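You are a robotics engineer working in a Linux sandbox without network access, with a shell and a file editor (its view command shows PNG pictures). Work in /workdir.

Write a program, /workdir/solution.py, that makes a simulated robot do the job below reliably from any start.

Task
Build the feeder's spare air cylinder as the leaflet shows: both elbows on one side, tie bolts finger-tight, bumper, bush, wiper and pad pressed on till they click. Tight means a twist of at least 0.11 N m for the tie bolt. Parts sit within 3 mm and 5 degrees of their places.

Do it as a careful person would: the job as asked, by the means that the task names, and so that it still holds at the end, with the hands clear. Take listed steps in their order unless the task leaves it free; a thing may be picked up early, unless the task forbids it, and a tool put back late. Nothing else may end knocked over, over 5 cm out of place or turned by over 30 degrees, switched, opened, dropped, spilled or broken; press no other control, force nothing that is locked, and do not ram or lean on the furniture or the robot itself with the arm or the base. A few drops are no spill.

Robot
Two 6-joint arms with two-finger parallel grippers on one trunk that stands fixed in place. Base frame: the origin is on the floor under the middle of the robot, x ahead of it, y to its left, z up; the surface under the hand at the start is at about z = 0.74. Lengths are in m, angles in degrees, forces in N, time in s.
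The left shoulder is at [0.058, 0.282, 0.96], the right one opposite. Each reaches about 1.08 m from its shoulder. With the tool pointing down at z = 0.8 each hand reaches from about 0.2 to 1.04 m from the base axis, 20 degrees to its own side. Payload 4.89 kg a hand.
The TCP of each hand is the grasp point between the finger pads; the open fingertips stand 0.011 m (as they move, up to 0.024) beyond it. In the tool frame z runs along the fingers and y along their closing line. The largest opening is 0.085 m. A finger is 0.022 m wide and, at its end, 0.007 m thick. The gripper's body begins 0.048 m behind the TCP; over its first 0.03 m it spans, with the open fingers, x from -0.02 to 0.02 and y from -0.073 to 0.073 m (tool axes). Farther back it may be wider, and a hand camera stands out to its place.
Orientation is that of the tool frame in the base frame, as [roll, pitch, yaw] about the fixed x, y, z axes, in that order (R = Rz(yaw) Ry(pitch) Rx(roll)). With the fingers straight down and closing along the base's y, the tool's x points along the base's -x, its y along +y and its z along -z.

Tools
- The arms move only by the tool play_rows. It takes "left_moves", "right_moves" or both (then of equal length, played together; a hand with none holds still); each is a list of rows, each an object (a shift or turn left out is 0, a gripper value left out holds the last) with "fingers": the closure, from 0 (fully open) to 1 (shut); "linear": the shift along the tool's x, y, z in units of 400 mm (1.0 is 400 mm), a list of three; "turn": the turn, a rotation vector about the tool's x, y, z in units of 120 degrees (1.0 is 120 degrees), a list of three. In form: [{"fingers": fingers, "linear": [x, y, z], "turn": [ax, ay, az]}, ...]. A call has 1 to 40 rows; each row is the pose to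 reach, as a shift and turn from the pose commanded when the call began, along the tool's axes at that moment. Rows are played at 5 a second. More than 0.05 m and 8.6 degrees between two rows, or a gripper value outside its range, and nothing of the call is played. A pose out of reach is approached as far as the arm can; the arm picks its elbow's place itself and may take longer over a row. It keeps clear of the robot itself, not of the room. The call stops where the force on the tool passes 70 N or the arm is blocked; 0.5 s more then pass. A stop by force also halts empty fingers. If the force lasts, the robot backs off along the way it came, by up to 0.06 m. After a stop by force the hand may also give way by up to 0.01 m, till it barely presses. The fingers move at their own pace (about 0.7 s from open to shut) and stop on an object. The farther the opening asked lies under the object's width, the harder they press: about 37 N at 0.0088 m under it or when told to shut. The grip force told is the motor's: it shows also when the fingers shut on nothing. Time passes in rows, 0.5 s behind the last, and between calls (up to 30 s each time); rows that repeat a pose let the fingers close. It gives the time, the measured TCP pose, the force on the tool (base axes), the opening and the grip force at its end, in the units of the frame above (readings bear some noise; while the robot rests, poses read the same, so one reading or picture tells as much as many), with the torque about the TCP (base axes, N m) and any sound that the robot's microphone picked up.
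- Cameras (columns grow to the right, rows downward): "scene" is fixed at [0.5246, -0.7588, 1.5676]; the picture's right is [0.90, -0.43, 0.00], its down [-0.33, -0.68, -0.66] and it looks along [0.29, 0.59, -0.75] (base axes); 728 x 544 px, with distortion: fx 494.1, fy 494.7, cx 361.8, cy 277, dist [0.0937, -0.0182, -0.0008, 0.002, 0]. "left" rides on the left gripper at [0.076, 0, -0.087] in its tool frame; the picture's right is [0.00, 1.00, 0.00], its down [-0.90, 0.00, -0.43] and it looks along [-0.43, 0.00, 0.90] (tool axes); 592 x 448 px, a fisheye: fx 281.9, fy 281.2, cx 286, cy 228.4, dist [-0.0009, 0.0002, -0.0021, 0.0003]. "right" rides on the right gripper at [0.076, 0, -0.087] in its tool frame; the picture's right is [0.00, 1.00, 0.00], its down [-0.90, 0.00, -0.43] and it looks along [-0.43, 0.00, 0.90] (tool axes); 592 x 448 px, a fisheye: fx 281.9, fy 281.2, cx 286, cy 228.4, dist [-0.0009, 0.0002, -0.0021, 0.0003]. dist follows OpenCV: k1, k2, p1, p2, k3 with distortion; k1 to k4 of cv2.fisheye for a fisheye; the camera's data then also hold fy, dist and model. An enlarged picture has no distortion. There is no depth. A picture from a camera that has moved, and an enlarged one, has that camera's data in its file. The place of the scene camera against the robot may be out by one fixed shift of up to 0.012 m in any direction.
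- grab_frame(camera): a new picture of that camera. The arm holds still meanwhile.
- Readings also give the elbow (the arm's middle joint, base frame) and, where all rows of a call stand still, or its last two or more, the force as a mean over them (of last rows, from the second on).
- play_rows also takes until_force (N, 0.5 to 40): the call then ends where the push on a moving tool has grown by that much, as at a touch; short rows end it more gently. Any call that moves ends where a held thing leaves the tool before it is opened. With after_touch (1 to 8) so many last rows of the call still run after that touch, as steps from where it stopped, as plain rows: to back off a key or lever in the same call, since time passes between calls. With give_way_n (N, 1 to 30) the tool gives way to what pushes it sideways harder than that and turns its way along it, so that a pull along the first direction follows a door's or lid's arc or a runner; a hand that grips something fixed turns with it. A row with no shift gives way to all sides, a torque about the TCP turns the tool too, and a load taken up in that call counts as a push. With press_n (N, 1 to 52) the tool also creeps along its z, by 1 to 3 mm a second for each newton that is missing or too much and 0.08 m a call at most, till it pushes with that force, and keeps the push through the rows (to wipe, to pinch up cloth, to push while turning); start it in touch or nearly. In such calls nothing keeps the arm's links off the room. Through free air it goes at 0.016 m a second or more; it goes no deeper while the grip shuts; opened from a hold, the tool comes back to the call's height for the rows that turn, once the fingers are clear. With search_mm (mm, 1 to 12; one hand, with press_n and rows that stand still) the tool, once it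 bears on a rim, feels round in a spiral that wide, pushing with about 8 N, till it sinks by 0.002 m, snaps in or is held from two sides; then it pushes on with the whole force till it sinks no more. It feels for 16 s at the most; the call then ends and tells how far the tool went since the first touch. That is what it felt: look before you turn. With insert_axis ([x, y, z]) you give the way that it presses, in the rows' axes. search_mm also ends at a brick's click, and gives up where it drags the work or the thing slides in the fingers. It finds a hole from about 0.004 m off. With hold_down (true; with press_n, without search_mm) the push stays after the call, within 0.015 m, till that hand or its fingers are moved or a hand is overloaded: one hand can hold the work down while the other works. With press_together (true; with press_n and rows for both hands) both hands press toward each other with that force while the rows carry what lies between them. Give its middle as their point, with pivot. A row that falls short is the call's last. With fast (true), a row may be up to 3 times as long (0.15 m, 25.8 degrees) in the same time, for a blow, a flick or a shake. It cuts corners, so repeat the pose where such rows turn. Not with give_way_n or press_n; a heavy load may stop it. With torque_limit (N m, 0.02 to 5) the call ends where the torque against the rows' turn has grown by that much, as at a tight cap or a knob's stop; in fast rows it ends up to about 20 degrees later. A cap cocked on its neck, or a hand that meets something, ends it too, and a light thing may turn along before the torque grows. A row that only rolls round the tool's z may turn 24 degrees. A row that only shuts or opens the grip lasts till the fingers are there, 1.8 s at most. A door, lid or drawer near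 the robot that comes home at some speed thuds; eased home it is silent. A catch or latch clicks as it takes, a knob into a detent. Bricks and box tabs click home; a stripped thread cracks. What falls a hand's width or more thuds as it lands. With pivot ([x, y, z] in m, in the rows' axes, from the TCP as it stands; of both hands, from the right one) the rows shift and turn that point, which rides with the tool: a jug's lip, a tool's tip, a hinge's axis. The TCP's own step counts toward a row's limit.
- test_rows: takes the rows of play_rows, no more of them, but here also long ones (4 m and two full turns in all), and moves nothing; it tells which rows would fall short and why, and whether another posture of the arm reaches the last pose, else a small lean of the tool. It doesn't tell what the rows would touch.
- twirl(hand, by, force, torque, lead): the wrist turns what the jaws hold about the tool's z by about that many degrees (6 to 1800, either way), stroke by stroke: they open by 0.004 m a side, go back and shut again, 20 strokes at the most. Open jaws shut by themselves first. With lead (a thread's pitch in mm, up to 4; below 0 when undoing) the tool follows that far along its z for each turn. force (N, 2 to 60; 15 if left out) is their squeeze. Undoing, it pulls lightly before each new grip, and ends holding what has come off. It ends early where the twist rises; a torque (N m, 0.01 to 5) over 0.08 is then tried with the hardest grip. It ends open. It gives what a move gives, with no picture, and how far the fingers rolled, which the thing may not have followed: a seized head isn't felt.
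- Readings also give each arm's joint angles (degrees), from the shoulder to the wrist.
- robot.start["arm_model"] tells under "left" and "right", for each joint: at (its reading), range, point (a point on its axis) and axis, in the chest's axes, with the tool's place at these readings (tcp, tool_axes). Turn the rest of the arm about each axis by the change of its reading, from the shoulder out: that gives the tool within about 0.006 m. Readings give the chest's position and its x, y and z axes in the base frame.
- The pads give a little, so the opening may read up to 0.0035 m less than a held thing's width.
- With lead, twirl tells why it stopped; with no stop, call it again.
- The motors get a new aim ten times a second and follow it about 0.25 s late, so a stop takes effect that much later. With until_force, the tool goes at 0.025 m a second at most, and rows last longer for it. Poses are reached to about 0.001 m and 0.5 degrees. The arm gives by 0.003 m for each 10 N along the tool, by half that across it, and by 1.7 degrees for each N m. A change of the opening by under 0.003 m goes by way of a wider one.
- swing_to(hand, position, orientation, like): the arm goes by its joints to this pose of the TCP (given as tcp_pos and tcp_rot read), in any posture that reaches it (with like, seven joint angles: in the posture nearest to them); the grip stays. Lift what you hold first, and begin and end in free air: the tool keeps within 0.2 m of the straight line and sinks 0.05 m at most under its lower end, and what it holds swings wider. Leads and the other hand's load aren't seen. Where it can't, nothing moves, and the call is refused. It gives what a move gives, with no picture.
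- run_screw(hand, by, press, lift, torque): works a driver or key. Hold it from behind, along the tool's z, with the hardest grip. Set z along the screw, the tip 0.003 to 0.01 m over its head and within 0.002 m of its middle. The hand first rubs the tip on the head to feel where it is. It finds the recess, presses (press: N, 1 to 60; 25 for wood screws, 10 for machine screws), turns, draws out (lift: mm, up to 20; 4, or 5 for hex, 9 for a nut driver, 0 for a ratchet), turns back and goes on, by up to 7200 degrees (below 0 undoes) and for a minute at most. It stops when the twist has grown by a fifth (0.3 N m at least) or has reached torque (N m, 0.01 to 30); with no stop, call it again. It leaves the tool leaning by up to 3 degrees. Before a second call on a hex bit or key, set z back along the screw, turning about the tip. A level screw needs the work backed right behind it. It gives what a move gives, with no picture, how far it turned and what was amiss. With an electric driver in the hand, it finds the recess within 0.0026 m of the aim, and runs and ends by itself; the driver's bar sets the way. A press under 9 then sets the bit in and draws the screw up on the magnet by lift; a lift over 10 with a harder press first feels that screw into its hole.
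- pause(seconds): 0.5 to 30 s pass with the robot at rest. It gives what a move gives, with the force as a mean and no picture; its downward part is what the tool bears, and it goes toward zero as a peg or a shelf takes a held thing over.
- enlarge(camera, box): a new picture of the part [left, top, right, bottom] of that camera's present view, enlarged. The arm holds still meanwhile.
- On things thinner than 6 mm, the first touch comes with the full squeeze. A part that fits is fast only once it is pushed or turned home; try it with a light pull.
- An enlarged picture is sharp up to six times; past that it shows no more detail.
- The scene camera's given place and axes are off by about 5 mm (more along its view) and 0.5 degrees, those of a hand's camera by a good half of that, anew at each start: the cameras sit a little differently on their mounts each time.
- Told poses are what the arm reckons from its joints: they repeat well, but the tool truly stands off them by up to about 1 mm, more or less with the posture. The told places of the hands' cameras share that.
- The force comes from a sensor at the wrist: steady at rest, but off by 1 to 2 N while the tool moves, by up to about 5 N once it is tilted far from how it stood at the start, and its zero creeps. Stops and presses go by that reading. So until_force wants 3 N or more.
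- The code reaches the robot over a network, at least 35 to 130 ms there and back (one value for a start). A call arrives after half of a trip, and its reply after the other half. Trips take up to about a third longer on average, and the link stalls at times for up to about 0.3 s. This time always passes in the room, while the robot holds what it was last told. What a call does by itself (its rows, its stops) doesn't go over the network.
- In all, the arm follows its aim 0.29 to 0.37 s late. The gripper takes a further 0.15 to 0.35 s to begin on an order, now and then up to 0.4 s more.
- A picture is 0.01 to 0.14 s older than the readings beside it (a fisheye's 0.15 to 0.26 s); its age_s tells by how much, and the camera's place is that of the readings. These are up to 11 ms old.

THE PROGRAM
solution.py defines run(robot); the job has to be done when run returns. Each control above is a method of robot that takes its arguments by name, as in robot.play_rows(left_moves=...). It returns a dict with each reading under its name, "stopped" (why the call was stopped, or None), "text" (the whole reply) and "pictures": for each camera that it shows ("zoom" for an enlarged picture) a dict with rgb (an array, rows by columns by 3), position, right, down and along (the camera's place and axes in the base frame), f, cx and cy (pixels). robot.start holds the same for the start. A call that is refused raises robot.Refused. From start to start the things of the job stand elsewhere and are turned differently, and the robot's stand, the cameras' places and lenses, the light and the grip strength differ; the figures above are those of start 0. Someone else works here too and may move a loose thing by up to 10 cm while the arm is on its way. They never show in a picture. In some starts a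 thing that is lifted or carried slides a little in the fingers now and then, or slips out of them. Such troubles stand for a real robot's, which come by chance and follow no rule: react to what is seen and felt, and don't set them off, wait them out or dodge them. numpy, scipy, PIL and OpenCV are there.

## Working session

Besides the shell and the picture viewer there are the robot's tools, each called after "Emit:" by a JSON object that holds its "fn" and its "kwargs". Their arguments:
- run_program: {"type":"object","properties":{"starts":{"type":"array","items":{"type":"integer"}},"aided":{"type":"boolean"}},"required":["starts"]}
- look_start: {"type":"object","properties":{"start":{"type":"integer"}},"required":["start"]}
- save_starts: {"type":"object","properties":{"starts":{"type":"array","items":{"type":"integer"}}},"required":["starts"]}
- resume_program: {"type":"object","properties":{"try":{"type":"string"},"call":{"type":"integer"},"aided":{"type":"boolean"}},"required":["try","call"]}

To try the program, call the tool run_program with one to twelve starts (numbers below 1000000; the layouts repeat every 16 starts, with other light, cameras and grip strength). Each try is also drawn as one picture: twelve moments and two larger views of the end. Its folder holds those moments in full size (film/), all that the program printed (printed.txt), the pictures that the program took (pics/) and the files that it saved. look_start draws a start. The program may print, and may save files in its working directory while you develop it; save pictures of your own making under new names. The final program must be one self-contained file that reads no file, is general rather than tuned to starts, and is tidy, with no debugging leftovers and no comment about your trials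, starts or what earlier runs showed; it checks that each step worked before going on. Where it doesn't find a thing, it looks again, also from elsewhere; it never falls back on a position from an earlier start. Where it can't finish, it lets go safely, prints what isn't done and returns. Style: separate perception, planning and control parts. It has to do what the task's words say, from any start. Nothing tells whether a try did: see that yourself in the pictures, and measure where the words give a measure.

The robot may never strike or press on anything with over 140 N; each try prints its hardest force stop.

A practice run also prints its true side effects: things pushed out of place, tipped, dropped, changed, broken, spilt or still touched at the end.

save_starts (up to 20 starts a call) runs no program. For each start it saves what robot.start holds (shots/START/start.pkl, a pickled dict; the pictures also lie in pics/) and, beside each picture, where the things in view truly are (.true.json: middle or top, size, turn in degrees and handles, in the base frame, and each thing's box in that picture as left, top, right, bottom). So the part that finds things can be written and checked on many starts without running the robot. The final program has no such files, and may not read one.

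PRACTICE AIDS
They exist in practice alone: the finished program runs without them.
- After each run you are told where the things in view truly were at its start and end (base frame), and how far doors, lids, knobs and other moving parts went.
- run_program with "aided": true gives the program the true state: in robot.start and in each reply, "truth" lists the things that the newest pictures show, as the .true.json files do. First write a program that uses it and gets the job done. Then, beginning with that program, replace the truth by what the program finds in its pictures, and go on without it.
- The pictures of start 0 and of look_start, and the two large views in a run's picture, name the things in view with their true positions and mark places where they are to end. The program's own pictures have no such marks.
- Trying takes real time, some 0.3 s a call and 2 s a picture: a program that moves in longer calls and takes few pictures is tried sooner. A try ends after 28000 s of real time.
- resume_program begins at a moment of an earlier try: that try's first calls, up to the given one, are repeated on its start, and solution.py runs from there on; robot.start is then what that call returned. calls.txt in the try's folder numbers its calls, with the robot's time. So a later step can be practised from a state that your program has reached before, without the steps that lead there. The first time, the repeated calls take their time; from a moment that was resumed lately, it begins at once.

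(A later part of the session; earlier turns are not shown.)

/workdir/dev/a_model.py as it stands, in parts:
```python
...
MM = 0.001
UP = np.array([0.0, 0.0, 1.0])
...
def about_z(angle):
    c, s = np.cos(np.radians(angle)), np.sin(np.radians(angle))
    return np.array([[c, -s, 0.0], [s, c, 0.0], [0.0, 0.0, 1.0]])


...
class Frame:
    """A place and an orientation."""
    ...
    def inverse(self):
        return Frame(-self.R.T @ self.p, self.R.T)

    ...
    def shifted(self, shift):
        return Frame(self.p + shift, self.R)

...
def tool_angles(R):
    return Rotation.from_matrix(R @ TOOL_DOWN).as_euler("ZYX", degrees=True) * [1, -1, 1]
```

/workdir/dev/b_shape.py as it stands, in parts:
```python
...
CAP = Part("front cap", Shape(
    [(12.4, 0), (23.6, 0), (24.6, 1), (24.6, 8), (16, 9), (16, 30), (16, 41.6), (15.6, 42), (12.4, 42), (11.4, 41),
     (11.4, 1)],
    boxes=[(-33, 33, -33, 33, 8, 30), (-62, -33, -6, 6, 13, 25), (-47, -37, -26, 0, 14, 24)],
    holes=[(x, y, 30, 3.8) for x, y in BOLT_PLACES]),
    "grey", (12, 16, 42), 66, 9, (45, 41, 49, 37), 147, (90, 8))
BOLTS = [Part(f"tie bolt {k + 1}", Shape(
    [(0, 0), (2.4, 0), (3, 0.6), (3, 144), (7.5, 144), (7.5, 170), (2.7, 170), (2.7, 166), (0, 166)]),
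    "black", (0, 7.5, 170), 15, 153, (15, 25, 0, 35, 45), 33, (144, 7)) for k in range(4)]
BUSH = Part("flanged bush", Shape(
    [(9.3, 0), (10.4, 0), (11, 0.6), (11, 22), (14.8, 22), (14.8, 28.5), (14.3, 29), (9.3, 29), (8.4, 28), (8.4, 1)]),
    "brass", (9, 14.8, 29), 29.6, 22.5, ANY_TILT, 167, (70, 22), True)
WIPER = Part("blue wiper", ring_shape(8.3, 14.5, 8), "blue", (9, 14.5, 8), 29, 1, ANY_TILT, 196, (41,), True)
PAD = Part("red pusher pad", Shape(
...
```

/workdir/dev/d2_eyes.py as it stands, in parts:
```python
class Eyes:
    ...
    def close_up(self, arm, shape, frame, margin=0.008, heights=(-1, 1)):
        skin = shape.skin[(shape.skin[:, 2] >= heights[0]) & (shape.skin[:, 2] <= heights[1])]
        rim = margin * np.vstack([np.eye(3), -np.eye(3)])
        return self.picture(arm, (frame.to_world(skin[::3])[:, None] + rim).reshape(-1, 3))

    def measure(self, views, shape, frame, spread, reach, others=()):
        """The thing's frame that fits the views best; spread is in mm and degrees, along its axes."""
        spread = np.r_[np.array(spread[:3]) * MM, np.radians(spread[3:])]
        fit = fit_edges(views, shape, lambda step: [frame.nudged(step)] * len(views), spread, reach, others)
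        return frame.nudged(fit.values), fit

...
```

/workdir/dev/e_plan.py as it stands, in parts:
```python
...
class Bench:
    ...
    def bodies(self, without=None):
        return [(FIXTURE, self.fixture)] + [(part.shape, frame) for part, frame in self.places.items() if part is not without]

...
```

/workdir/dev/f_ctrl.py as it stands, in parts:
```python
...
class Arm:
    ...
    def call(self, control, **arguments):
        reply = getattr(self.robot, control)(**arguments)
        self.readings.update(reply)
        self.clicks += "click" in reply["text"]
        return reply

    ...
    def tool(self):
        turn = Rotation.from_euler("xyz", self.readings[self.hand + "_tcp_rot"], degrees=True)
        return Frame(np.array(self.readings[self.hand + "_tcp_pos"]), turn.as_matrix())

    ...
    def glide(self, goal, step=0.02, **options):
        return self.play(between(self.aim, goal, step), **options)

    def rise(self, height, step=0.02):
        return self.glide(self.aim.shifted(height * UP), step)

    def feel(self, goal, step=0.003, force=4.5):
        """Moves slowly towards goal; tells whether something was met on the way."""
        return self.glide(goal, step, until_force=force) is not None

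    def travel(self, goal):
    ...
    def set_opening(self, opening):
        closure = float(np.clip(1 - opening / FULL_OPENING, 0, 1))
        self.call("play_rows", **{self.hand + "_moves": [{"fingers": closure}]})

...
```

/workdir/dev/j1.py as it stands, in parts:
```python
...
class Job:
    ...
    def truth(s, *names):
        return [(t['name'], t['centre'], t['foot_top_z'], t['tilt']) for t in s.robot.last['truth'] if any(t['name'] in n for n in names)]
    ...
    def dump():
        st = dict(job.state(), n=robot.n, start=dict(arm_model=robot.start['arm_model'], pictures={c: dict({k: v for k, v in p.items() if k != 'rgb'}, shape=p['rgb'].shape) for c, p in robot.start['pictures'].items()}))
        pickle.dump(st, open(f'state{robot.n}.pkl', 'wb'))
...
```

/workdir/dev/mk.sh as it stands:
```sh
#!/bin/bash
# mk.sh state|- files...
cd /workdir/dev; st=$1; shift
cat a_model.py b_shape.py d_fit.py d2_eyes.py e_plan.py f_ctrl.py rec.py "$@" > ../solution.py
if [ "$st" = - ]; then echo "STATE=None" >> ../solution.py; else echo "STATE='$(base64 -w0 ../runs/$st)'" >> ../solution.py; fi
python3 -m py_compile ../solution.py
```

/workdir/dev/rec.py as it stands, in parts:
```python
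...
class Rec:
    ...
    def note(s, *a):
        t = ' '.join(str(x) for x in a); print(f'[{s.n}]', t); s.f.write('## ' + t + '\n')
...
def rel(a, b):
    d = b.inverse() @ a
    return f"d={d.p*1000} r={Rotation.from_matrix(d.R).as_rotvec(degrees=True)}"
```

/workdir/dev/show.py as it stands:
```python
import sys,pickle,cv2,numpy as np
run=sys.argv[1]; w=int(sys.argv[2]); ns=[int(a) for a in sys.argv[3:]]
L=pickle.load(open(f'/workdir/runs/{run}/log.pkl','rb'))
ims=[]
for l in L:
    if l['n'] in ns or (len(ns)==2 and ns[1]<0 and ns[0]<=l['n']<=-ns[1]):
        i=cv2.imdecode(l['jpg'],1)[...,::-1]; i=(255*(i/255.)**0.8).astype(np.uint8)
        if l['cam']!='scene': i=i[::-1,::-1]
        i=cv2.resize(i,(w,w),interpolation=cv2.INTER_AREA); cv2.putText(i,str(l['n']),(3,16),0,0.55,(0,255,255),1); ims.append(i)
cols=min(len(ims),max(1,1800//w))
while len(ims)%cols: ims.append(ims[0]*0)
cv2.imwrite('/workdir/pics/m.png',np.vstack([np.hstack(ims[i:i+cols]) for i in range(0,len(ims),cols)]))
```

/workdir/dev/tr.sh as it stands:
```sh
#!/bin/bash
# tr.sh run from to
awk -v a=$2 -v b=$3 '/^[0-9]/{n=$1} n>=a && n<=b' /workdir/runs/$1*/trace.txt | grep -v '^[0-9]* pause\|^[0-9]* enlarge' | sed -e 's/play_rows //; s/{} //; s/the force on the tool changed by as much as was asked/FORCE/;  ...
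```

```bash
cd /workdir; python3 dev/show.py 021_start11 600 171 -195; dev/tr.sh 021 171 195 260; ls runs/002_start0/pics runs/003_start0/pics | head -80
```

```text
##  placed d=[-0.57  0.14 -0.11] r=[-0. -0. -0.] 0.99 222 [('piston rod', [0.625, -0.04, 0.883], [0.79, 0.977], 0), ('barrel', [0.625, -0.04, 0.84], [0.785, 0.895], 0)]
## PLAN front cap right [106.  45.   0.] [ 0.09 45.    0.  ] 0.73 0.33 0.0
172 l n=12 t=294.2 [0.3608, 0.3006, 1.0999] [-179.8, 0.0, -179.9] F[0.4, -0.6, 0.4] T[0.09, 0.05, 0.01] o=0.0652 g=0.0 
173 r n=1 t=296.3 [0.3596, -0.4786, 1.0997] [-179.9, 0.1, -180.0] F[-0.8, 0.0, -0.2] T[0.0, -0.12, -0.01] o=0.0804 g=0.1 
174 r n=18 t=300.7 [0.6861, -0.406, 0.8221] [-179.8, 45.1, -73.8] F[-1.6, 0.5, 0.3] T[-0.11, -0.14, -0.21] o=0.0804 g=0.0 
##  seen d=[ 0.05 -0.09  0.  ] r=[-0.   -0.   -0.32] 0.63 156 [('front cap', [0.689, -0.415, 0.761], [0.74, 0.782], 0)]
177 r n=1 t=302.9 [0.686, -0.406, 0.8222] [-179.8, 45.0, -73.8] F[-1.2, 0.2, 0.3] T[-0.08, -0.11, -0.17] o=0.0804 g=0.0 
178 {'uf': 4.5} r n=11 t=305.9 [0.6863, -0.4062, 0.7695] [-179.8, 45.0, -74.3] F[-1.5, 0.6, 0.1] T[-0.08, -0.13, -0.17] o=0.08 g=0.0 
179 r n=1 t=308.1 [0.6863, -0.4062, 0.7696] [-179.7, 45.0, -74.3] F[-1.2, 0.6, 0.3] T[-0.05, -0.09, -0.18] o=0.066 g=29.4 
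##  gripped 0.066 [-1.2  0.6  0.3] True
180 r n=3 t=309.5 [0.6867, -0.406, 0.7994] [-179.7, 45.0, -74.3] F[-1.3, 0.4, -2.8] T[-0.04, -0.11, -0.19] o=0.066 g=29.4 
181 r n=25 t=315.4 [0.6199, -0.0395, 1.0136] [-179.5, 44.7, -179.9] F[-0.9, -1.3, -3.0] T[0.15, -0.05, 0.14] o=0.066 g=29.4 
##  in hand, free d=[-0.57 -0.32  0.45] r=[ 0.28 -0.17 -0.86] 0.61 131 0.066 [('front cap', [0.611, -0.04, 1.005], [0.984, 1.026], 0)]
##  in hand, level d=[-0.6  -0.51  0.  ] r=[-0.    0.   -1.11] 0.56 123
##  rod top free d=[ 2.66 -0.28 -0.  ] r=[0. 0. 0.] 0.97 37
##  rod top d=[ 2.66 -0.28 -0.  ] r=[0. 0. 0.] 0.97 37 [('piston rod', [0.625, -0.04, 0.883], [0.79, 0.977], 0)]
186 r n=1 t=318.9 [0.6204, -0.0399, 1.01] [-179.5, 44.7, -179.9] F[-0.4, -1.1, -2.7] T[0.11, 0.02, 0.1] o=0.066 g=29.1 
187 {'uf': 8} r n=20 t=323.8 [0.6201, -0.0405, 0.9189] [-179.6, 45.1, 180.0] F[0.3, -1.8, -0.5] T[0.19, -0.12, 0.13] o=0.066 g=30.1 stopped in row 20: FORCE
##  down True d=[ 0.41 -0.33  2.12] r=[-0.07 -0.1  -0.18] [ 0.3 -1.8 -0.5] 0
188 {'press_n': 12} r n=6 t=325.8 [0.62, -0.0405, 0.9188] [-179.6, 45.2, -180.0] F[-0.5, -2.3, 9.9] T[0.1, 0.07, 0.15] o=0.066 g=30.2 
##  pressed d=[ 0.36 -0.33  2.03] r=[-0.07 -0.2  -0.18] [-0.5 -2.3  9.9] 0
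189 r n=1 t=328.0 [0.6201, -0.0405, 0.9189] [-179.6, 45.1, -180.0] F[-0.5, -1.7, -0.8] T[0.18, -0.06, 0.15] o=0.0744 g=0.1 
190 r n=7 t=330.1 [0.62, -0.0401, 1.0432] [-179.7, 45.1, -180.0] F[-0.3, -0.9, -0.9] T[0.1, -0.06, 0.08] o=0.0744 g=0.2 
##  placed d=[-0.21 -0.46  1.94] r=[ 0.   -0.    0.01] 0.89 216 [('piston rod', [0.625, -0.04, 0.883], [0.79, 0.977], 0), ('front cap', [0.611, -0.041, 0.91], [0.889, 0.931], 0)]
193 grab_frame {'camera': 'scene'} taken
runs/002_start0/pics:
000_left.json
000_left.png
000_right.json
000_right.png
000_scene.json
000_scene.png
001_zoom.json
001_zoom.png
002_zoom.json
002_zoom.png
003_zoom.json
003_zoom.png
004_zoom.json
004_zoom.png
005_zoom.json
005_zoom.png
006_zoom.json
006_zoom.png
007_zoom.json
007_zoom.png
008_zoom.json
008_zoom.png

runs/003_start0/pics:
000_left.json
000_left.png
000_right.json
000_right.png
000_scene.json
000_scene.png
002_right.json
002_right.png
003_zoom.json
003_zoom.png
005_zoom.json
005_zoom.png
008_zoom.json
008_zoom.png
010_zoom.json
010_zoom.png
012_zoom.json
012_zoom.png
015_zoom.json
015_zoom.png
018_zoom.json
018_zoom.png
020_zoom.json
020_zoom.png
023_zoom.json
023_zoom.png
025_zoom.json
025_zoom.png
027_zoom.json
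027_zoom.png
029_zoom.json
029_zoom.png
```

View /workdir/pics/m.png

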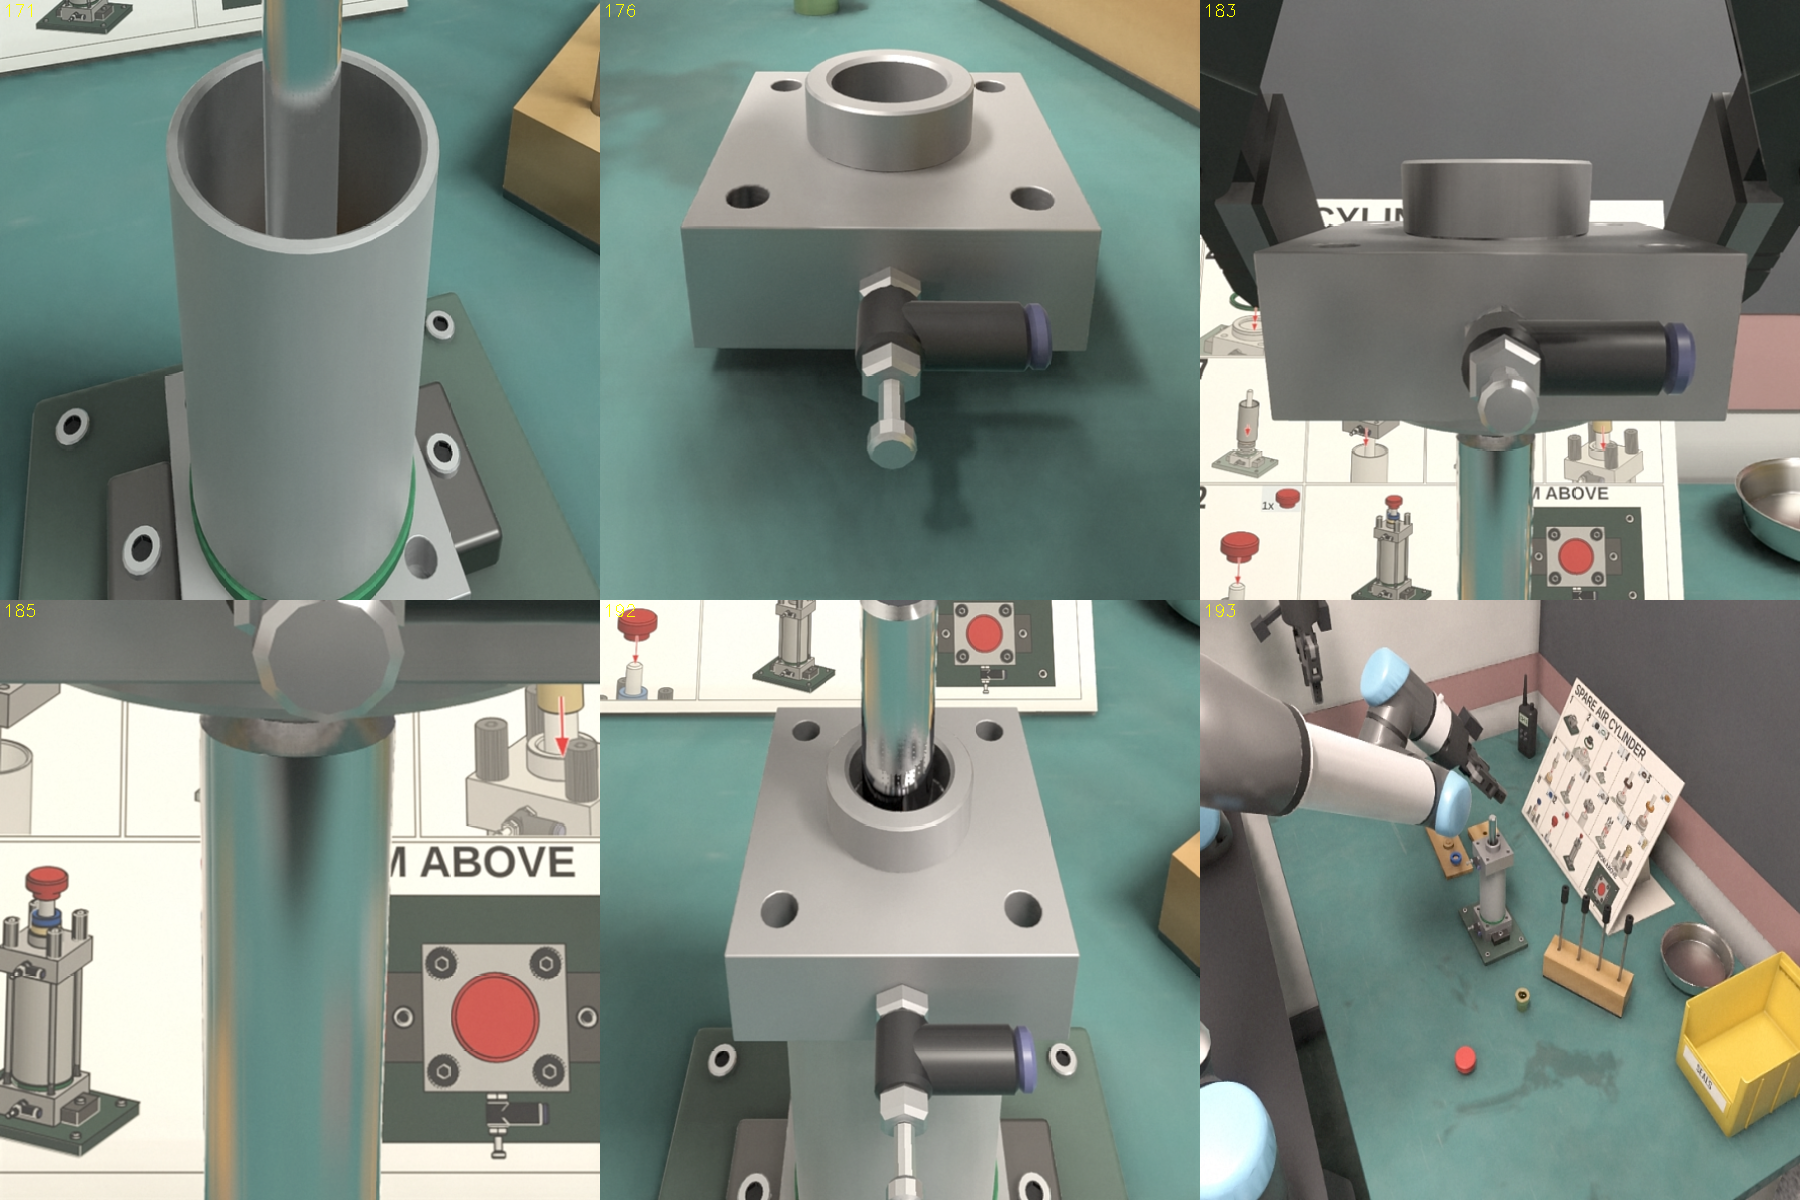

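```bash
cd /workdir/dev; python3 - <<'E'
s=open('b_shape.py').read()
s=s.replace('''(24.6, 1), (24.6, 8), (16, 9), (16, 30)''','''(24.6, 1), (24.6, 6), (16, 7), (16, 30)''')
s=s.replace('''boxes=[(-33, 33, -33, 33, 8, 30), (-62, -33, -6, 6, 13, 25), (-47, -37, -26, 0, 14, 24)]''','''boxes=[(-33, 33, -33, 33, 6, 30), (-62, -33, -6, 6, 12, 24), (-47, -37, -26, 0, 13, 23)]''')
s=s.replace('(45, 41, 49, 37), 147, (90, 8))','(45, 41, 49, 37), 149, (88, 6))')
s=s.replace('(15, 25, 0, 35, 45), 33, (144, 7))','(0, 15, 25, 35, 45), 35, (144, 5))')
s=s.replace('ANY_TILT, 167, (70, 22), True)','ANY_TILT, 169, (68, 22), True)')
s=s.replace('ANY_TILT, 196, (41,), True)','ANY_TILT, 198, (39,), True)')
open('b_shape.py','w').write(s)
s=open('f_ctrl.py').read()
s=s.replace('''self.clicks += "click" in reply["text"]''','''self.clicks += ("snap" in reply["text"]) - ("pop" in reply["text"])''')
open('f_ctrl.py','w').write(s)
E
cat > m2.py <<'E'
def main(job, dump):
    b = job.bench; note = job.robot.note; eyes = job.eyes
    for part in BOLTS:
        dump()
        arm, take, fit = job.take(part)
        seat = b.seat(part)
        seat = Frame(seat.p, about_z(tool_angles(fit.tool.R)[0] - tool_angles(arm.hold.R.T)[0]))
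        arm.travel(seat.shifted((part.mouths[0] + 8) * MM * UP) @ arm.hold.inverse())
        v = eyes.close_up(arm, part.shape, arm.held, 0.006)
        v2 = eyes.close_up(arm, part.shape, arm.held, 0.01, (0, 0.02))
        g, ft = eyes.measure([v, v2], part.shape, arm.held, (3, 3, 1, 3, 3, 1), 0.004, b.bodies())
        note(' in hand, free', rel(g, arm.held), round(ft.support, 2), ft.points, arm.opening, job.truth('tie bolt'))
        arm.hold = arm.tool.inverse() @ g
        arm.glide(seat.shifted((part.mouths[0] + 3) * MM * UP) @ arm.hold.inverse())
        v2 = eyes.close_up(arm, part.shape, arm.held, 0.01, (0, 0.02))
        hit = arm.feel(seat.shifted(-4 * MM * UP) @ arm.hold.inverse(), 0.005, 5)
        note(' down', hit, rel(arm.held, seat), arm.force, arm.clicks)
        v2 = eyes.close_up(arm, part.shape, arm.held, 0.02)
        note(job.truth('tie bolt', 'front cap'))
        b.places[part] = b.seat(part); b.fitted.append(part); arm.part = None
        arm.set_opening(part.width * MM + 0.008)
        arm.rise(0.05)
        v2 = eyes.close_up(arm, part.shape, seat, 0.02)
        note(job.truth('tie bolt', 'front cap'))
    dump()
    job.robot.grab_frame(camera='scene')
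E
./mk.sh 021_start11/state192.pkl j1.py m2.py
```

```text
(no output)
```

Emit:
{"fn": "resume_program", "kwargs": {"try": "021_start11", "call": 192, "aided": true}}

```text
start 11: the program ran to its end; ended at 467 s after 104 calls; force stops 0; side effects: none; picture: runs/022_start11/film.png
truly, at the start (base frame, m): green seal middle [0.635, 0.371, 0.76], turned -94.0 degrees; black cushion middle [0.488, -0.026, 0.746], turned -112.0 degrees; piston rod middle [0.748, -0.037, 0.833], turned -94.0 degrees; brown sensing ring middle [0.629, 0.291, 0.762], turned -94.0 degrees; white stop tube middle [0.513, 0.293, 0.751], turned -148.0 degrees; barrel middle [0.505, -0.117, 0.795], turned -73.0 degrees; front cap middle [0.689, -0.415, 0.761], turned 16.0 degrees; orange bumper middle [0.623, 0.221, 0.762], turned -94.0 degrees; flanged bush middle [0.603, -0.228, 0.754], turned 31.0 degrees; blue wiper middle [0.619, 0.161, 0.762], turned -94.0 degrees; red pusher pad middle [0.45, -0.281, 0.751], turned 6.0 degrees; tie bolt middle [0.712, -0.192, 0.831], turned -56.0 degrees; tie bolt middle [0.737, -0.23, 0.831], turned -56.0 degrees; tie bolt middle [0.762, -0.267, 0.831], turned -56.0 degrees; tie bolt middle [0.787, -0.304, 0.831], turned -56.0 degrees; peg board middle [0.627, 0.271, 0.751], turned -94.0 degrees
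truly, at the end (base frame, m): green seal middle [0.625, -0.041, 0.782], turned -169.0 degrees; black cushion middle [0.625, -0.04, 0.793], turned -22.0 degrees; piston rod middle [0.626, -0.041, 0.883], turned -93.0 degrees; brown sensing ring middle [0.626, -0.041, 0.819], turned -105.0 degrees; white stop tube middle [0.625, -0.04, 0.842], turned -178.0 degrees; barrel middle [0.625, -0.041, 0.84], turned -43.0 degrees; front cap middle [0.611, -0.04, 0.91], turned -90.0 degrees; orange bumper middle [0.626, -0.041, 0.827], turned -92.0 degrees; flanged bush middle [0.603, -0.228, 0.754], turned 31.0 degrees; blue wiper middle [0.62, 0.161, 0.762], turned -94.0 degrees; red pusher pad middle [0.45, -0.281, 0.751], turned 6.0 degrees; tie bolt middle [0.649, -0.016, 0.864], turned 5.0 degrees; tie bolt middle [0.649, -0.064, 0.864], turned -85.0 degrees; tie bolt middle [0.874, -0.204, 0.746], turned -137.0 degrees; tie bolt middle [0.774, 0.085, 0.746], turned -44.0 degrees; peg board middle [0.627, 0.271, 0.751], turned -94.0 degrees
0.916], 2)]
[256]  down True d=[  0.62  -0.38 143.99] r=[-0.09 -0.14  0.01] [-0.3  0.1  1.4] 0
[258] [('front cap', [0.611, -0.04, 0.91], [0.889, 0.931], 0), ('tie bolt', [0.649, -0.016, 0.864], [0.779, 0.949], 0), ('tie bolt', [0.649, -0.064, 0.864], [0.779, 0.949], 0), ('tie bolt', [0.599, -0.015, 1.004], [0.919, 1.089], 2), ('tie bolt', [0.787, -0.304, 0.831], [0.746, 0.916], 2)]
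[262] [('front cap', [0.611, -0.04, 0.91], [0.889, 0.931], 0), ('tie bolt', [0.649, -0.016, 0.864], [0.779, 0.949], 0), ('tie bolt', [0.649, -0.064, 0.864], [0.779, 0.949], 0), ('tie bolt', [0.874, -0.204, 0.746], [0.732, 0.759], 88), ('tie bolt', [0.787, -0.304, 0.831], [0.746, 0.916], 2)]
[262] PLAN tie bolt 4 right [ 0. -0.  0.] [45.09 -0.    0.  ] 0.0 1.11 0.2
[266]  seen d=[-0.35 -0.62  0.  ] r=[ 0.15  1.15 -0.01] 0.76 172 [('tie bolt', [0.649, -0.016, 0.864], [0.779, 0.949], 0), ('tie bolt', [0.649, -0.064, 0.864], [0.779, 0.949], 0), ('tie bolt', [0.874, -0.204, 0.746], [0.732, 0.759], 88), ('tie bolt', [0.787, -0.304, 0.831], [0.746, 0.916], 2)]
[269]  gripped 0.0148 [ 0.  -0.1  0. ] True
[270]  SLIPPED
[272] PLAN tie bolt 4 right [ 0.   -1.15  0.15] [45.09 -0.    0.  ] 0.0 1.11 0.2
[276]  seen d=[0.28 0.16 1.17] r=[-0.09  0.42 -0.01] 0.74 165 [('tie bolt', [0.649, -0.016, 0.864], [0.779, 0.949], 0), ('tie bolt', [0.649, -0.064, 0.864], [0.779, 0.949], 0), ('tie bolt', [0.874, -0.204, 0.746], [0.732, 0.759], 88), ('tie bolt', [0.788, -0.304, 0.831], [0.746, 0.916], 3)]
[279]  gripped 0.0148 [-0.2  0.   0.1] True
[285]  in hand, free d=[ 1.2  -0.19  0.18] r=[ 0.03 -0.55  0.  ] 0.9 260 0.0148 [('tie bolt', [0.649, -0.016, 0.864], [0.779, 0.949], 0), ('tie bolt', [0.649, -0.064, 0.864], [0.779, 0.949], 0), ('tie bolt', [0.874, -0.204, 0.746], [0.732, 0.759], 88), ('tie bolt', [0.599, -0.065, 1.01], [0.925, 1.095], 1)]
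[289]  down True d=[  0.5   -0.33 145.1 ] r=[-0.31 -0.18  0.31] [-0.2  0.   0.8] 0
[291] [('front cap', [0.611, -0.04, 0.91], [0.889, 0.931], 0), ('tie bolt', [0.649, -0.016, 0.864], [0.779, 0.949], 0), ('tie bolt', [0.649, -0.064, 0.864], [0.779, 0.949], 0), ('tie bolt', [0.874, -0.204, 0.746], [0.732, 0.759], 88), ('tie bolt', [0.599, -0.066, 1.004], [0.919, 1.089], 2)]
[295] [('front cap', [0.611, -0.04, 0.91], [0.889, 0.931], 0), ('tie bolt', [0.649, -0.016, 0.864], [0.779, 0.949], 0), ('tie bolt', [0.649, -0.064, 0.864], [0.779, 0.949], 0), ('tie bolt', [0.874, -0.204, 0.746], [0.732, 0.759], 88), ('tie bolt', [0.774, 0.085, 0.746], [0.733, 0.759], 88)]
```

```bash
cd /workdir; python3 dev/show.py 022_start11 300 193 -300; dev/tr.sh 022 193 300 200 | grep -v "^## \[("
```

```text
194 r n=1 t=334.3 [0.6204, -0.0401, 1.0426] [-179.4, 45.1, -179.6] F[-0.7, -1.7, -1.3] T[0.17, -0.13, 0.14] o=0.0288 g=0.0 
195 r n=8 t=336.7 [0.7112, -0.1922, 0.9599] [179.9, -0.1, 165.1] F[-1.1, -0.3, 0.1] T[0.04, -0.15, -0.01] o=0.0288 g=0.0 
##  seen d=[-0.34 -1.26 -0.  ] r=[-0.05  0.95  0.02] 0.75 168 [('tie bolt', [0.712, -0.192, 0.831], [0.746, 0.916], 2), ('tie bolt', [0.737, -0.23, 0.831], [0.746, 0.916], 2), ('tie bolt', [0.762, -0.
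198 r n=1 t=339.0 [0.7144, -0.1932, 0.9591] [-179.7, -0.9, 165.1] F[-0.4, 0.3, 0.3] T[-0.04, -0.07, -0.01] o=0.0288 g=0.2 
199 {'uf': 4.5} r n=8 t=341.3 [0.7142, -0.1932, 0.9228] [-179.7, -0.9, 165.1] F[-0.7, -0.2, 0.5] T[0.04, -0.11, 0.0] o=0.0288 g=0.1 
200 r n=1 t=342.9 [0.7142, -0.1932, 0.9228] [-179.7, -0.9, 165.1] F[-0.7, -0.1, 0.9] T[0.0, -0.11, 0.01] o=0.0148 g=29.9 
##  gripped 0.0148 [-0.7 -0.1  0.9] True
201 r n=7 t=345.0 [0.7153, -0.1932, 0.9927] [-179.7, -0.9, 165.1] F[-0.8, -0.4, -0.9] T[0.04, -0.11, 0.0] o=0.0148 g=29.8 
202 r n=15 t=348.9 [0.6496, -0.0165, 1.1042] [179.9, 0.0, -135.3] F[-0.3, -0.1, -0.2] T[-0.01, -0.02, -0.01] o=0.0148 g=29.8 
##  in hand, free d=[-2.37  0.77 -0.18] r=[ 0.32  0.9  -0.  ] 0.88 256 0.0148 [('tie bolt', [0.648, -0.017, 1.013], [0.928, 1.098], 1), ('tie bolt', [0.737, -0.23, 0.831], [0.746, 0.916], 2), ('tie bo
207 r n=1 t=352.3 [0.6489, -0.0166, 1.0988] [-180.0, 1.0, -134.8] F[-0.6, -0.2, -0.1] T[0.04, -0.06, 0.0] o=0.0148 g=30.0 
210 {'uf': 5} r n=31 t=360.3 [0.6487, -0.016, 0.9557] [-180.0, 1.1, -134.8] F[-0.3, -0.3, 1.6] T[0.04, -0.04, 0.02] o=0.0148 g=29.8 stopped in row 31: FORCE
##  down True d=[1.31 0.28 3.51] r=[ 0.05 -0.16  0.11] [-0.3 -0.3  1.6] 0
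213 r n=1 t=362.8 [0.6485, -0.0172, 0.9555] [-180.0, 1.1, -134.8] F[-0.2, -0.1, -0.1] T[0.03, -0.02, 0.0] o=0.0228 g=0.1 
214 r n=3 t=364.2 [0.6485, -0.0168, 1.0062] [-180.0, 1.1, -134.8] F[0.2, -0.4, -0.4] T[0.04, 0.04, -0.01] o=0.0228 g=0.1 
## PLAN tie bolt 2 right [-15.  -0.   0.] [-44.91  -0.     0.  ] 0.02 1.19 0.2
217 r n=1 t=366.9 [0.6486, -0.0168, 1.0061] [-180.0, 1.1, -134.8] F[-0.2, -0.2, -0.1] T[0.03, -0.01, 0.0] o=0.0288 g=0.2 
218 r n=13 t=370.3 [0.7367, -0.2306, 0.9602] [179.9, -0.1, 164.8] F[-0.3, -0.5, 0.3] T[0.08, -0.05, 0.01] o=0.0288 g=0.1 
##  seen d=[-0.17 -0.24  0.  ] r=[ 0.    0.97 -0.  ] 0.73 164 [('tie bolt', [0.649, -0.016, 0.864], [0.779, 0.949], 0), ('tie bolt', [0.737, -0.23, 0.831], [0.746, 0.916], 2), ('tie bolt', [0.762, -0.
221 r n=1 t=372.6 [0.7392, -0.2304, 0.9606] [-179.7, -0.7, 164.8] F[-0.8, -0.9, -0.1] T[0.13, -0.1, 0.0] o=0.0288 g=0.2 
222 {'uf': 4.5} r n=8 t=374.9 [0.7395, -0.2305, 0.9233] [-179.7, -0.7, 164.8] F[-0.3, 0.0, 0.8] T[0.02, -0.06, -0.01] o=0.0288 g=0.0 
223 r n=1 t=376.5 [0.7396, -0.2306, 0.9233] [-179.9, -1.2, 164.8] F[-0.6, 0.0, 0.2] T[0.05, -0.1, 0.0] o=0.0148 g=29.2 
##  gripped 0.0148 [-0.6  0.   0.2] True
224 r n=8 t=378.8 [0.7411, -0.2304, 0.9935] [-179.8, -1.2, 164.8] F[-0.3, 0.0, -1.1] T[0.0, -0.04, 0.01] o=0.0148 g=30.0 
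225 r n=11 t=381.8 [0.6485, -0.064, 1.1042] [-179.9, -0.4, 135.1] F[-0.5, 0.0, 0.1] T[0.01, -0.07, 0.0] o=0.0148 g=30.1 
##  in hand, free d=[-1.66  1.19 -0.27] r=[0.51 0.79 0.  ] 0.95 276 0.0148 [('tie bolt', [0.649, -0.016, 0.864], [0.779, 0.949], 0), ('tie bolt', [0.648, -0.063, 1.012], [0.927, 1.097], 1), ('tie bolt
230 r n=1 t=385.2 [0.6487, -0.0645, 1.1002] [-179.8, 0.8, 135.1] F[-0.4, -0.2, -0.4] T[0.02, -0.05, 0.01] o=0.0148 g=29.8 
233 {'uf': 5} r n=31 t=393.3 [0.6488, -0.0639, 0.9562] [-179.8, 0.8, 135.1] F[-0.5, -0.3, 1.6] T[0.01, -0.01, -0.01] o=0.0148 g=29.6 stopped in row 31: FORCE
##  down True d=[ 0.92 -0.54  3.41] r=[-0.11 -0.14  0.01] [-0.5 -0.3  1.6] 0
236 r n=1 t=395.8 [0.6483, -0.0626, 0.956] [-179.8, 0.8, 135.1] F[-0.5, -0.3, 0.2] T[0.06, -0.07, 0.0] o=0.0228 g=0.0 
237 r n=3 t=397.2 [0.6485, -0.063, 1.0064] [-179.9, 0.8, 135.1] F[-0.3, -0.3, -0.3] T[0.03, -0.04, -0.02] o=0.0228 g=0.2 
## PLAN tie bolt 3 right [-15.  -0.   0.] [-44.91  -0.     0.  ] 0.01 1.21 0.2
240 r n=1 t=399.9 [0.6484, -0.0632, 1.0064] [-179.8, 0.8, 135.1] F[-0.6, 0.1, -0.3] T[-0.01, -0.07, -0.01] o=0.0288 g=0.1 
241 r n=7 t=402.1 [0.7621, -0.2674, 0.9598] [-180.0, -0.2, 165.0] F[0.1, 0.3, 0.1] T[-0.05, 0.04, 0.0] o=0.0288 g=0.0 
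##  seen d=[-0.15 -0.49  0.  ] r=[ 0.01  0.93 -0.  ] 0.76 171 [('tie bolt', [0.649, -0.016, 0.864], [0.779, 0.949], 0), ('tie bolt', [0.649, -0.064, 0.864], [0.779, 0.949], 0), ('tie bolt', [0.762, -0
244 r n=1 t=404.3 [0.7645, -0.2672, 0.9598] [179.9, -0.6, 165.0] F[-0.3, -0.7, -0.3] T[0.1, -0.05, 0.01] o=0.0288 g=0.0 
245 {'uf': 4.5} r n=8 t=406.6 [0.7646, -0.2673, 0.9234] [-179.8, -1.1, 165.0] F[-0.2, -0.1, 0.3] T[0.01, -0.03, 0.0] o=0.0288 g=0.0 
246 r n=1 t=408.0 [0.7646, -0.2674, 0.9235] [-179.8, -1.0, 165.0] F[-0.1, 0.1, 0.2] T[0.0, -0.02, 0.0] o=0.0148 g=30.2 
##  gripped 0.0148 [-0.1  0.1  0.2] True
247 r n=8 t=410.4 [0.7659, -0.2669, 0.9932] [-179.8, -1.0, 165.0] F[-0.4, 0.2, -0.8] T[-0.04, -0.05, 0.0] o=0.0148 g=30.2 
248 r n=18 t=414.8 [0.6008, -0.0162, 1.1046] [179.7, -0.1, 135.1] F[0.0, 0.1, -0.6] T[-0.01, 0.0, 0.01] o=0.0148 g=30.2 
##  in hand, free d=[ 2.35 -0.76  0.41] r=[-0.22 -0.73 -0.  ] 0.89 257 0.0148 [('tie bolt', [0.649, -0.016, 0.864], [0.779, 0.949], 0), ('tie bolt', [0.649, -0.064, 0.864], [0.779, 0.949], 0), ('tie b
253 r n=1 t=418.2 [0.6012, -0.0165, 1.0989] [180.0, -0.8, 135.1] F[-0.2, 0.4, -0.6] T[-0.05, -0.03, 0.01] o=0.0148 g=29.4 
256 {'uf': 5} r n=31 t=420.6 [0.601, -0.0163, 1.0963] [180.0, -0.7, 135.1] F[-0.3, 0.1, 1.4] T[-0.08, -0.13, 0.0] o=0.0148 g=29.7 stopped in row 3: FORCE
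##  down True d=[  0.62  -0.38 143.99] r=[-0.09 -0.14  0.01] [-0.3  0.1  1.4] 0
259 r n=1 t=423.0 [0.601, -0.0163, 1.0963] [180.0, -0.8, 135.1] F[0.0, 0.0, -0.3] T[0.01, -0.02, 0.01] o=0.0228 g=0.1 heard: thud
260 r n=3 t=424.4 [0.6011, -0.0163, 1.1459] [180.0, -0.8, 135.1] F[-0.5, -0.4, 0.1] T[0.04, -0.07, -0.01] o=0.0228 g=0.1 
## PLAN tie bolt 4 right [ 0. -0.  0.] [45.09 -0.    0.  ] 0.0 1.11 0.2
263 r n=1 t=427.1 [0.601, -0.0163, 1.146] [180.0, -0.8, 135.1] F[-0.9, -0.1, -0.3] T[0.02, -0.13, -0.02] o=0.0288 g=0.0 
264 r n=11 t=430.1 [0.7866, -0.3037, 0.9598] [-179.9, 0.1, 179.9] F[-0.6, -0.3, -0.2] T[0.02, -0.09, 0.02] o=0.0288 g=0.1 
##  seen d=[-0.35 -0.62  0.  ] r=[ 0.15  1.15 -0.01] 0.76 172 [('tie bolt', [0.649, -0.016, 0.864], [0.779, 0.949], 0), ('tie bolt', [0.649, -0.064, 0.864], [0.779, 0.949], 0), ('tie bolt', [0.874, -0
267 r n=1 t=432.3 [0.7898, -0.3049, 0.9597] [-179.9, -1.2, 179.9] F[-0.4, -0.1, 0.4] T[0.0, -0.06, 0.0] o=0.0288 g=0.1 
268 {'uf': 4.5} r n=8 t=434.7 [0.7901, -0.3047, 0.9235] [-179.9, -1.2, 179.9] F[-0.1, -0.5, 0.9] T[0.06, -0.01, 0.01] o=0.0288 g=0.1 
269 r n=1 t=436.2 [0.7901, -0.3047, 0.9234] [179.6, -1.0, 179.9] F[0.0, -0.1, 0.0] T[0.02, 0.03, 0.02] o=0.0148 g=30.6 
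##  gripped 0.0148 [ 0.  -0.1  0. ] True
270 r n=8 t=438.4 [0.7917, -0.3054, 0.9753] [179.6, -1.0, 179.9] F[-0.1, 0.2, 0.5] T[-0.04, -0.02, 0.02] o=0.0 g=24.0 stopped in row 8: the held thing left the tool (sync)
##  SLIPPED
271 r n=1 t=439.9 [0.7915, -0.3052, 0.9752] [179.6, -0.9, 179.9] F[-0.1, -0.3, 0.7] T[0.02, -0.01, 0.0] o=0.0288 g=0.0 
272 r n=2 t=441.1 [0.7915, -0.3051, 1.0057] [179.6, -0.9, 179.9] F[-0.1, 0.0, 0.2] T[0.01, 0.0, -0.02] o=0.0288 g=0.1 
## PLAN tie bolt 4 right [ 0.   -1.15  0.15] [45.09 -0.    0.  ] 0.0 1.11 0.2
273 r n=1 t=442.3 [0.7916, -0.3051, 1.0054] [179.6, -0.9, 179.9] F[-0.2, 0.3, 0.3] T[-0.06, -0.02, -0.02] o=0.0288 g=0.0 
274 r n=3 t=443.6 [0.7897, -0.3053, 0.9607] [179.6, -0.9, 179.9] F[0.0, -0.4, 0.2] T[0.05, 0.01, 0.02] o=0.0288 g=0.1 
##  seen d=[0.28 0.16 1.17] r=[-0.09  0.42 -0.01] 0.74 165 [('tie bolt', [0.649, -0.016, 0.864], [0.779, 0.949], 0), ('tie bolt', [0.649, -0.064, 0.864], [0.779, 0.949], 0), ('tie bolt', [0.874, -0.20
277 r n=1 t=445.8 [0.791, -0.3048, 0.9604] [179.9, -1.6, 179.9] F[-0.5, 0.2, 0.1] T[-0.04, -0.07, 0.01] o=0.0288 g=0.1 
278 {'uf': 4.5} r n=8 t=448.2 [0.792, -0.305, 0.9244] [179.8, -1.6, 179.9] F[-0.5, -0.1, 1.0] T[0.0, -0.07, 0.01] o=0.0288 g=0.0 
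279 r n=1 t=449.8 [0.7911, -0.3046, 0.9243] [179.9, -1.6, 179.9] F[-0.2, 0.0, 0.1] T[0.0, -0.05, 0.01] o=0.0148 g=30.0 
##  gripped 0.0148 [-0.2  0.   0.1] True
280 r n=7 t=451.9 [0.7935, -0.3046, 0.9942] [179.8, -1.6, 179.9] F[0.2, 0.0, -1.0] T[-0.01, 0.03, -0.01] o=0.0148 g=29.6 
281 r n=14 t=455.5 [0.5997, -0.0646, 1.1032] [-179.9, 0.0, -135.1] F[-0.1, -0.1, -0.3] T[0.01, -0.01, 0.01] o=0.0148 g=30.3 
##  in hand, free d=[ 1.2  -0.19  0.18] r=[ 0.03 -0.55  0.  ] 0.9 260 0.0148 [('tie bolt', [0.649, -0.016, 0.864], [0.779, 0.949], 0), ('tie bolt', [0.649, -0.064, 0.864], [0.779, 0.949], 0), ('tie bo
286 r n=1 t=458.9 [0.6001, -0.064, 1.0982] [-179.8, -0.5, -134.6] F[0.2, -0.1, -0.7] T[0.01, 0.02, 0.0] o=0.0148 g=29.7 
289 {'uf': 5} r n=31 t=461.2 [0.6003, -0.0639, 1.0973] [-179.7, -0.4, -134.6] F[-0.2, 0.0, 0.8] T[0.06, -0.12, 0.0] o=0.0148 g=29.8 stopped in row 3: FORCE
##  down True d=[  0.5   -0.33 145.1 ] r=[-0.31 -0.18  0.31] [-0.2  0.   0.8] 0
292 r n=1 t=464.2 [0.6003, -0.0639, 1.0973] [-179.8, -0.4, -134.6] F[0.1, 0.0, 0.0] T[0.0, 0.01, 0.0] o=0.0228 g=0.1 heard: thud
293 r n=3 t=465.5 [0.6002, -0.0641, 1.1473] [-179.7, -0.4, -134.6] F[-0.6, 0.3, -0.3] T[-0.03, -0.09, -0.01] o=0.0228 g=0.2 
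296 grab_frame {'camera': 'scene'} taken
```

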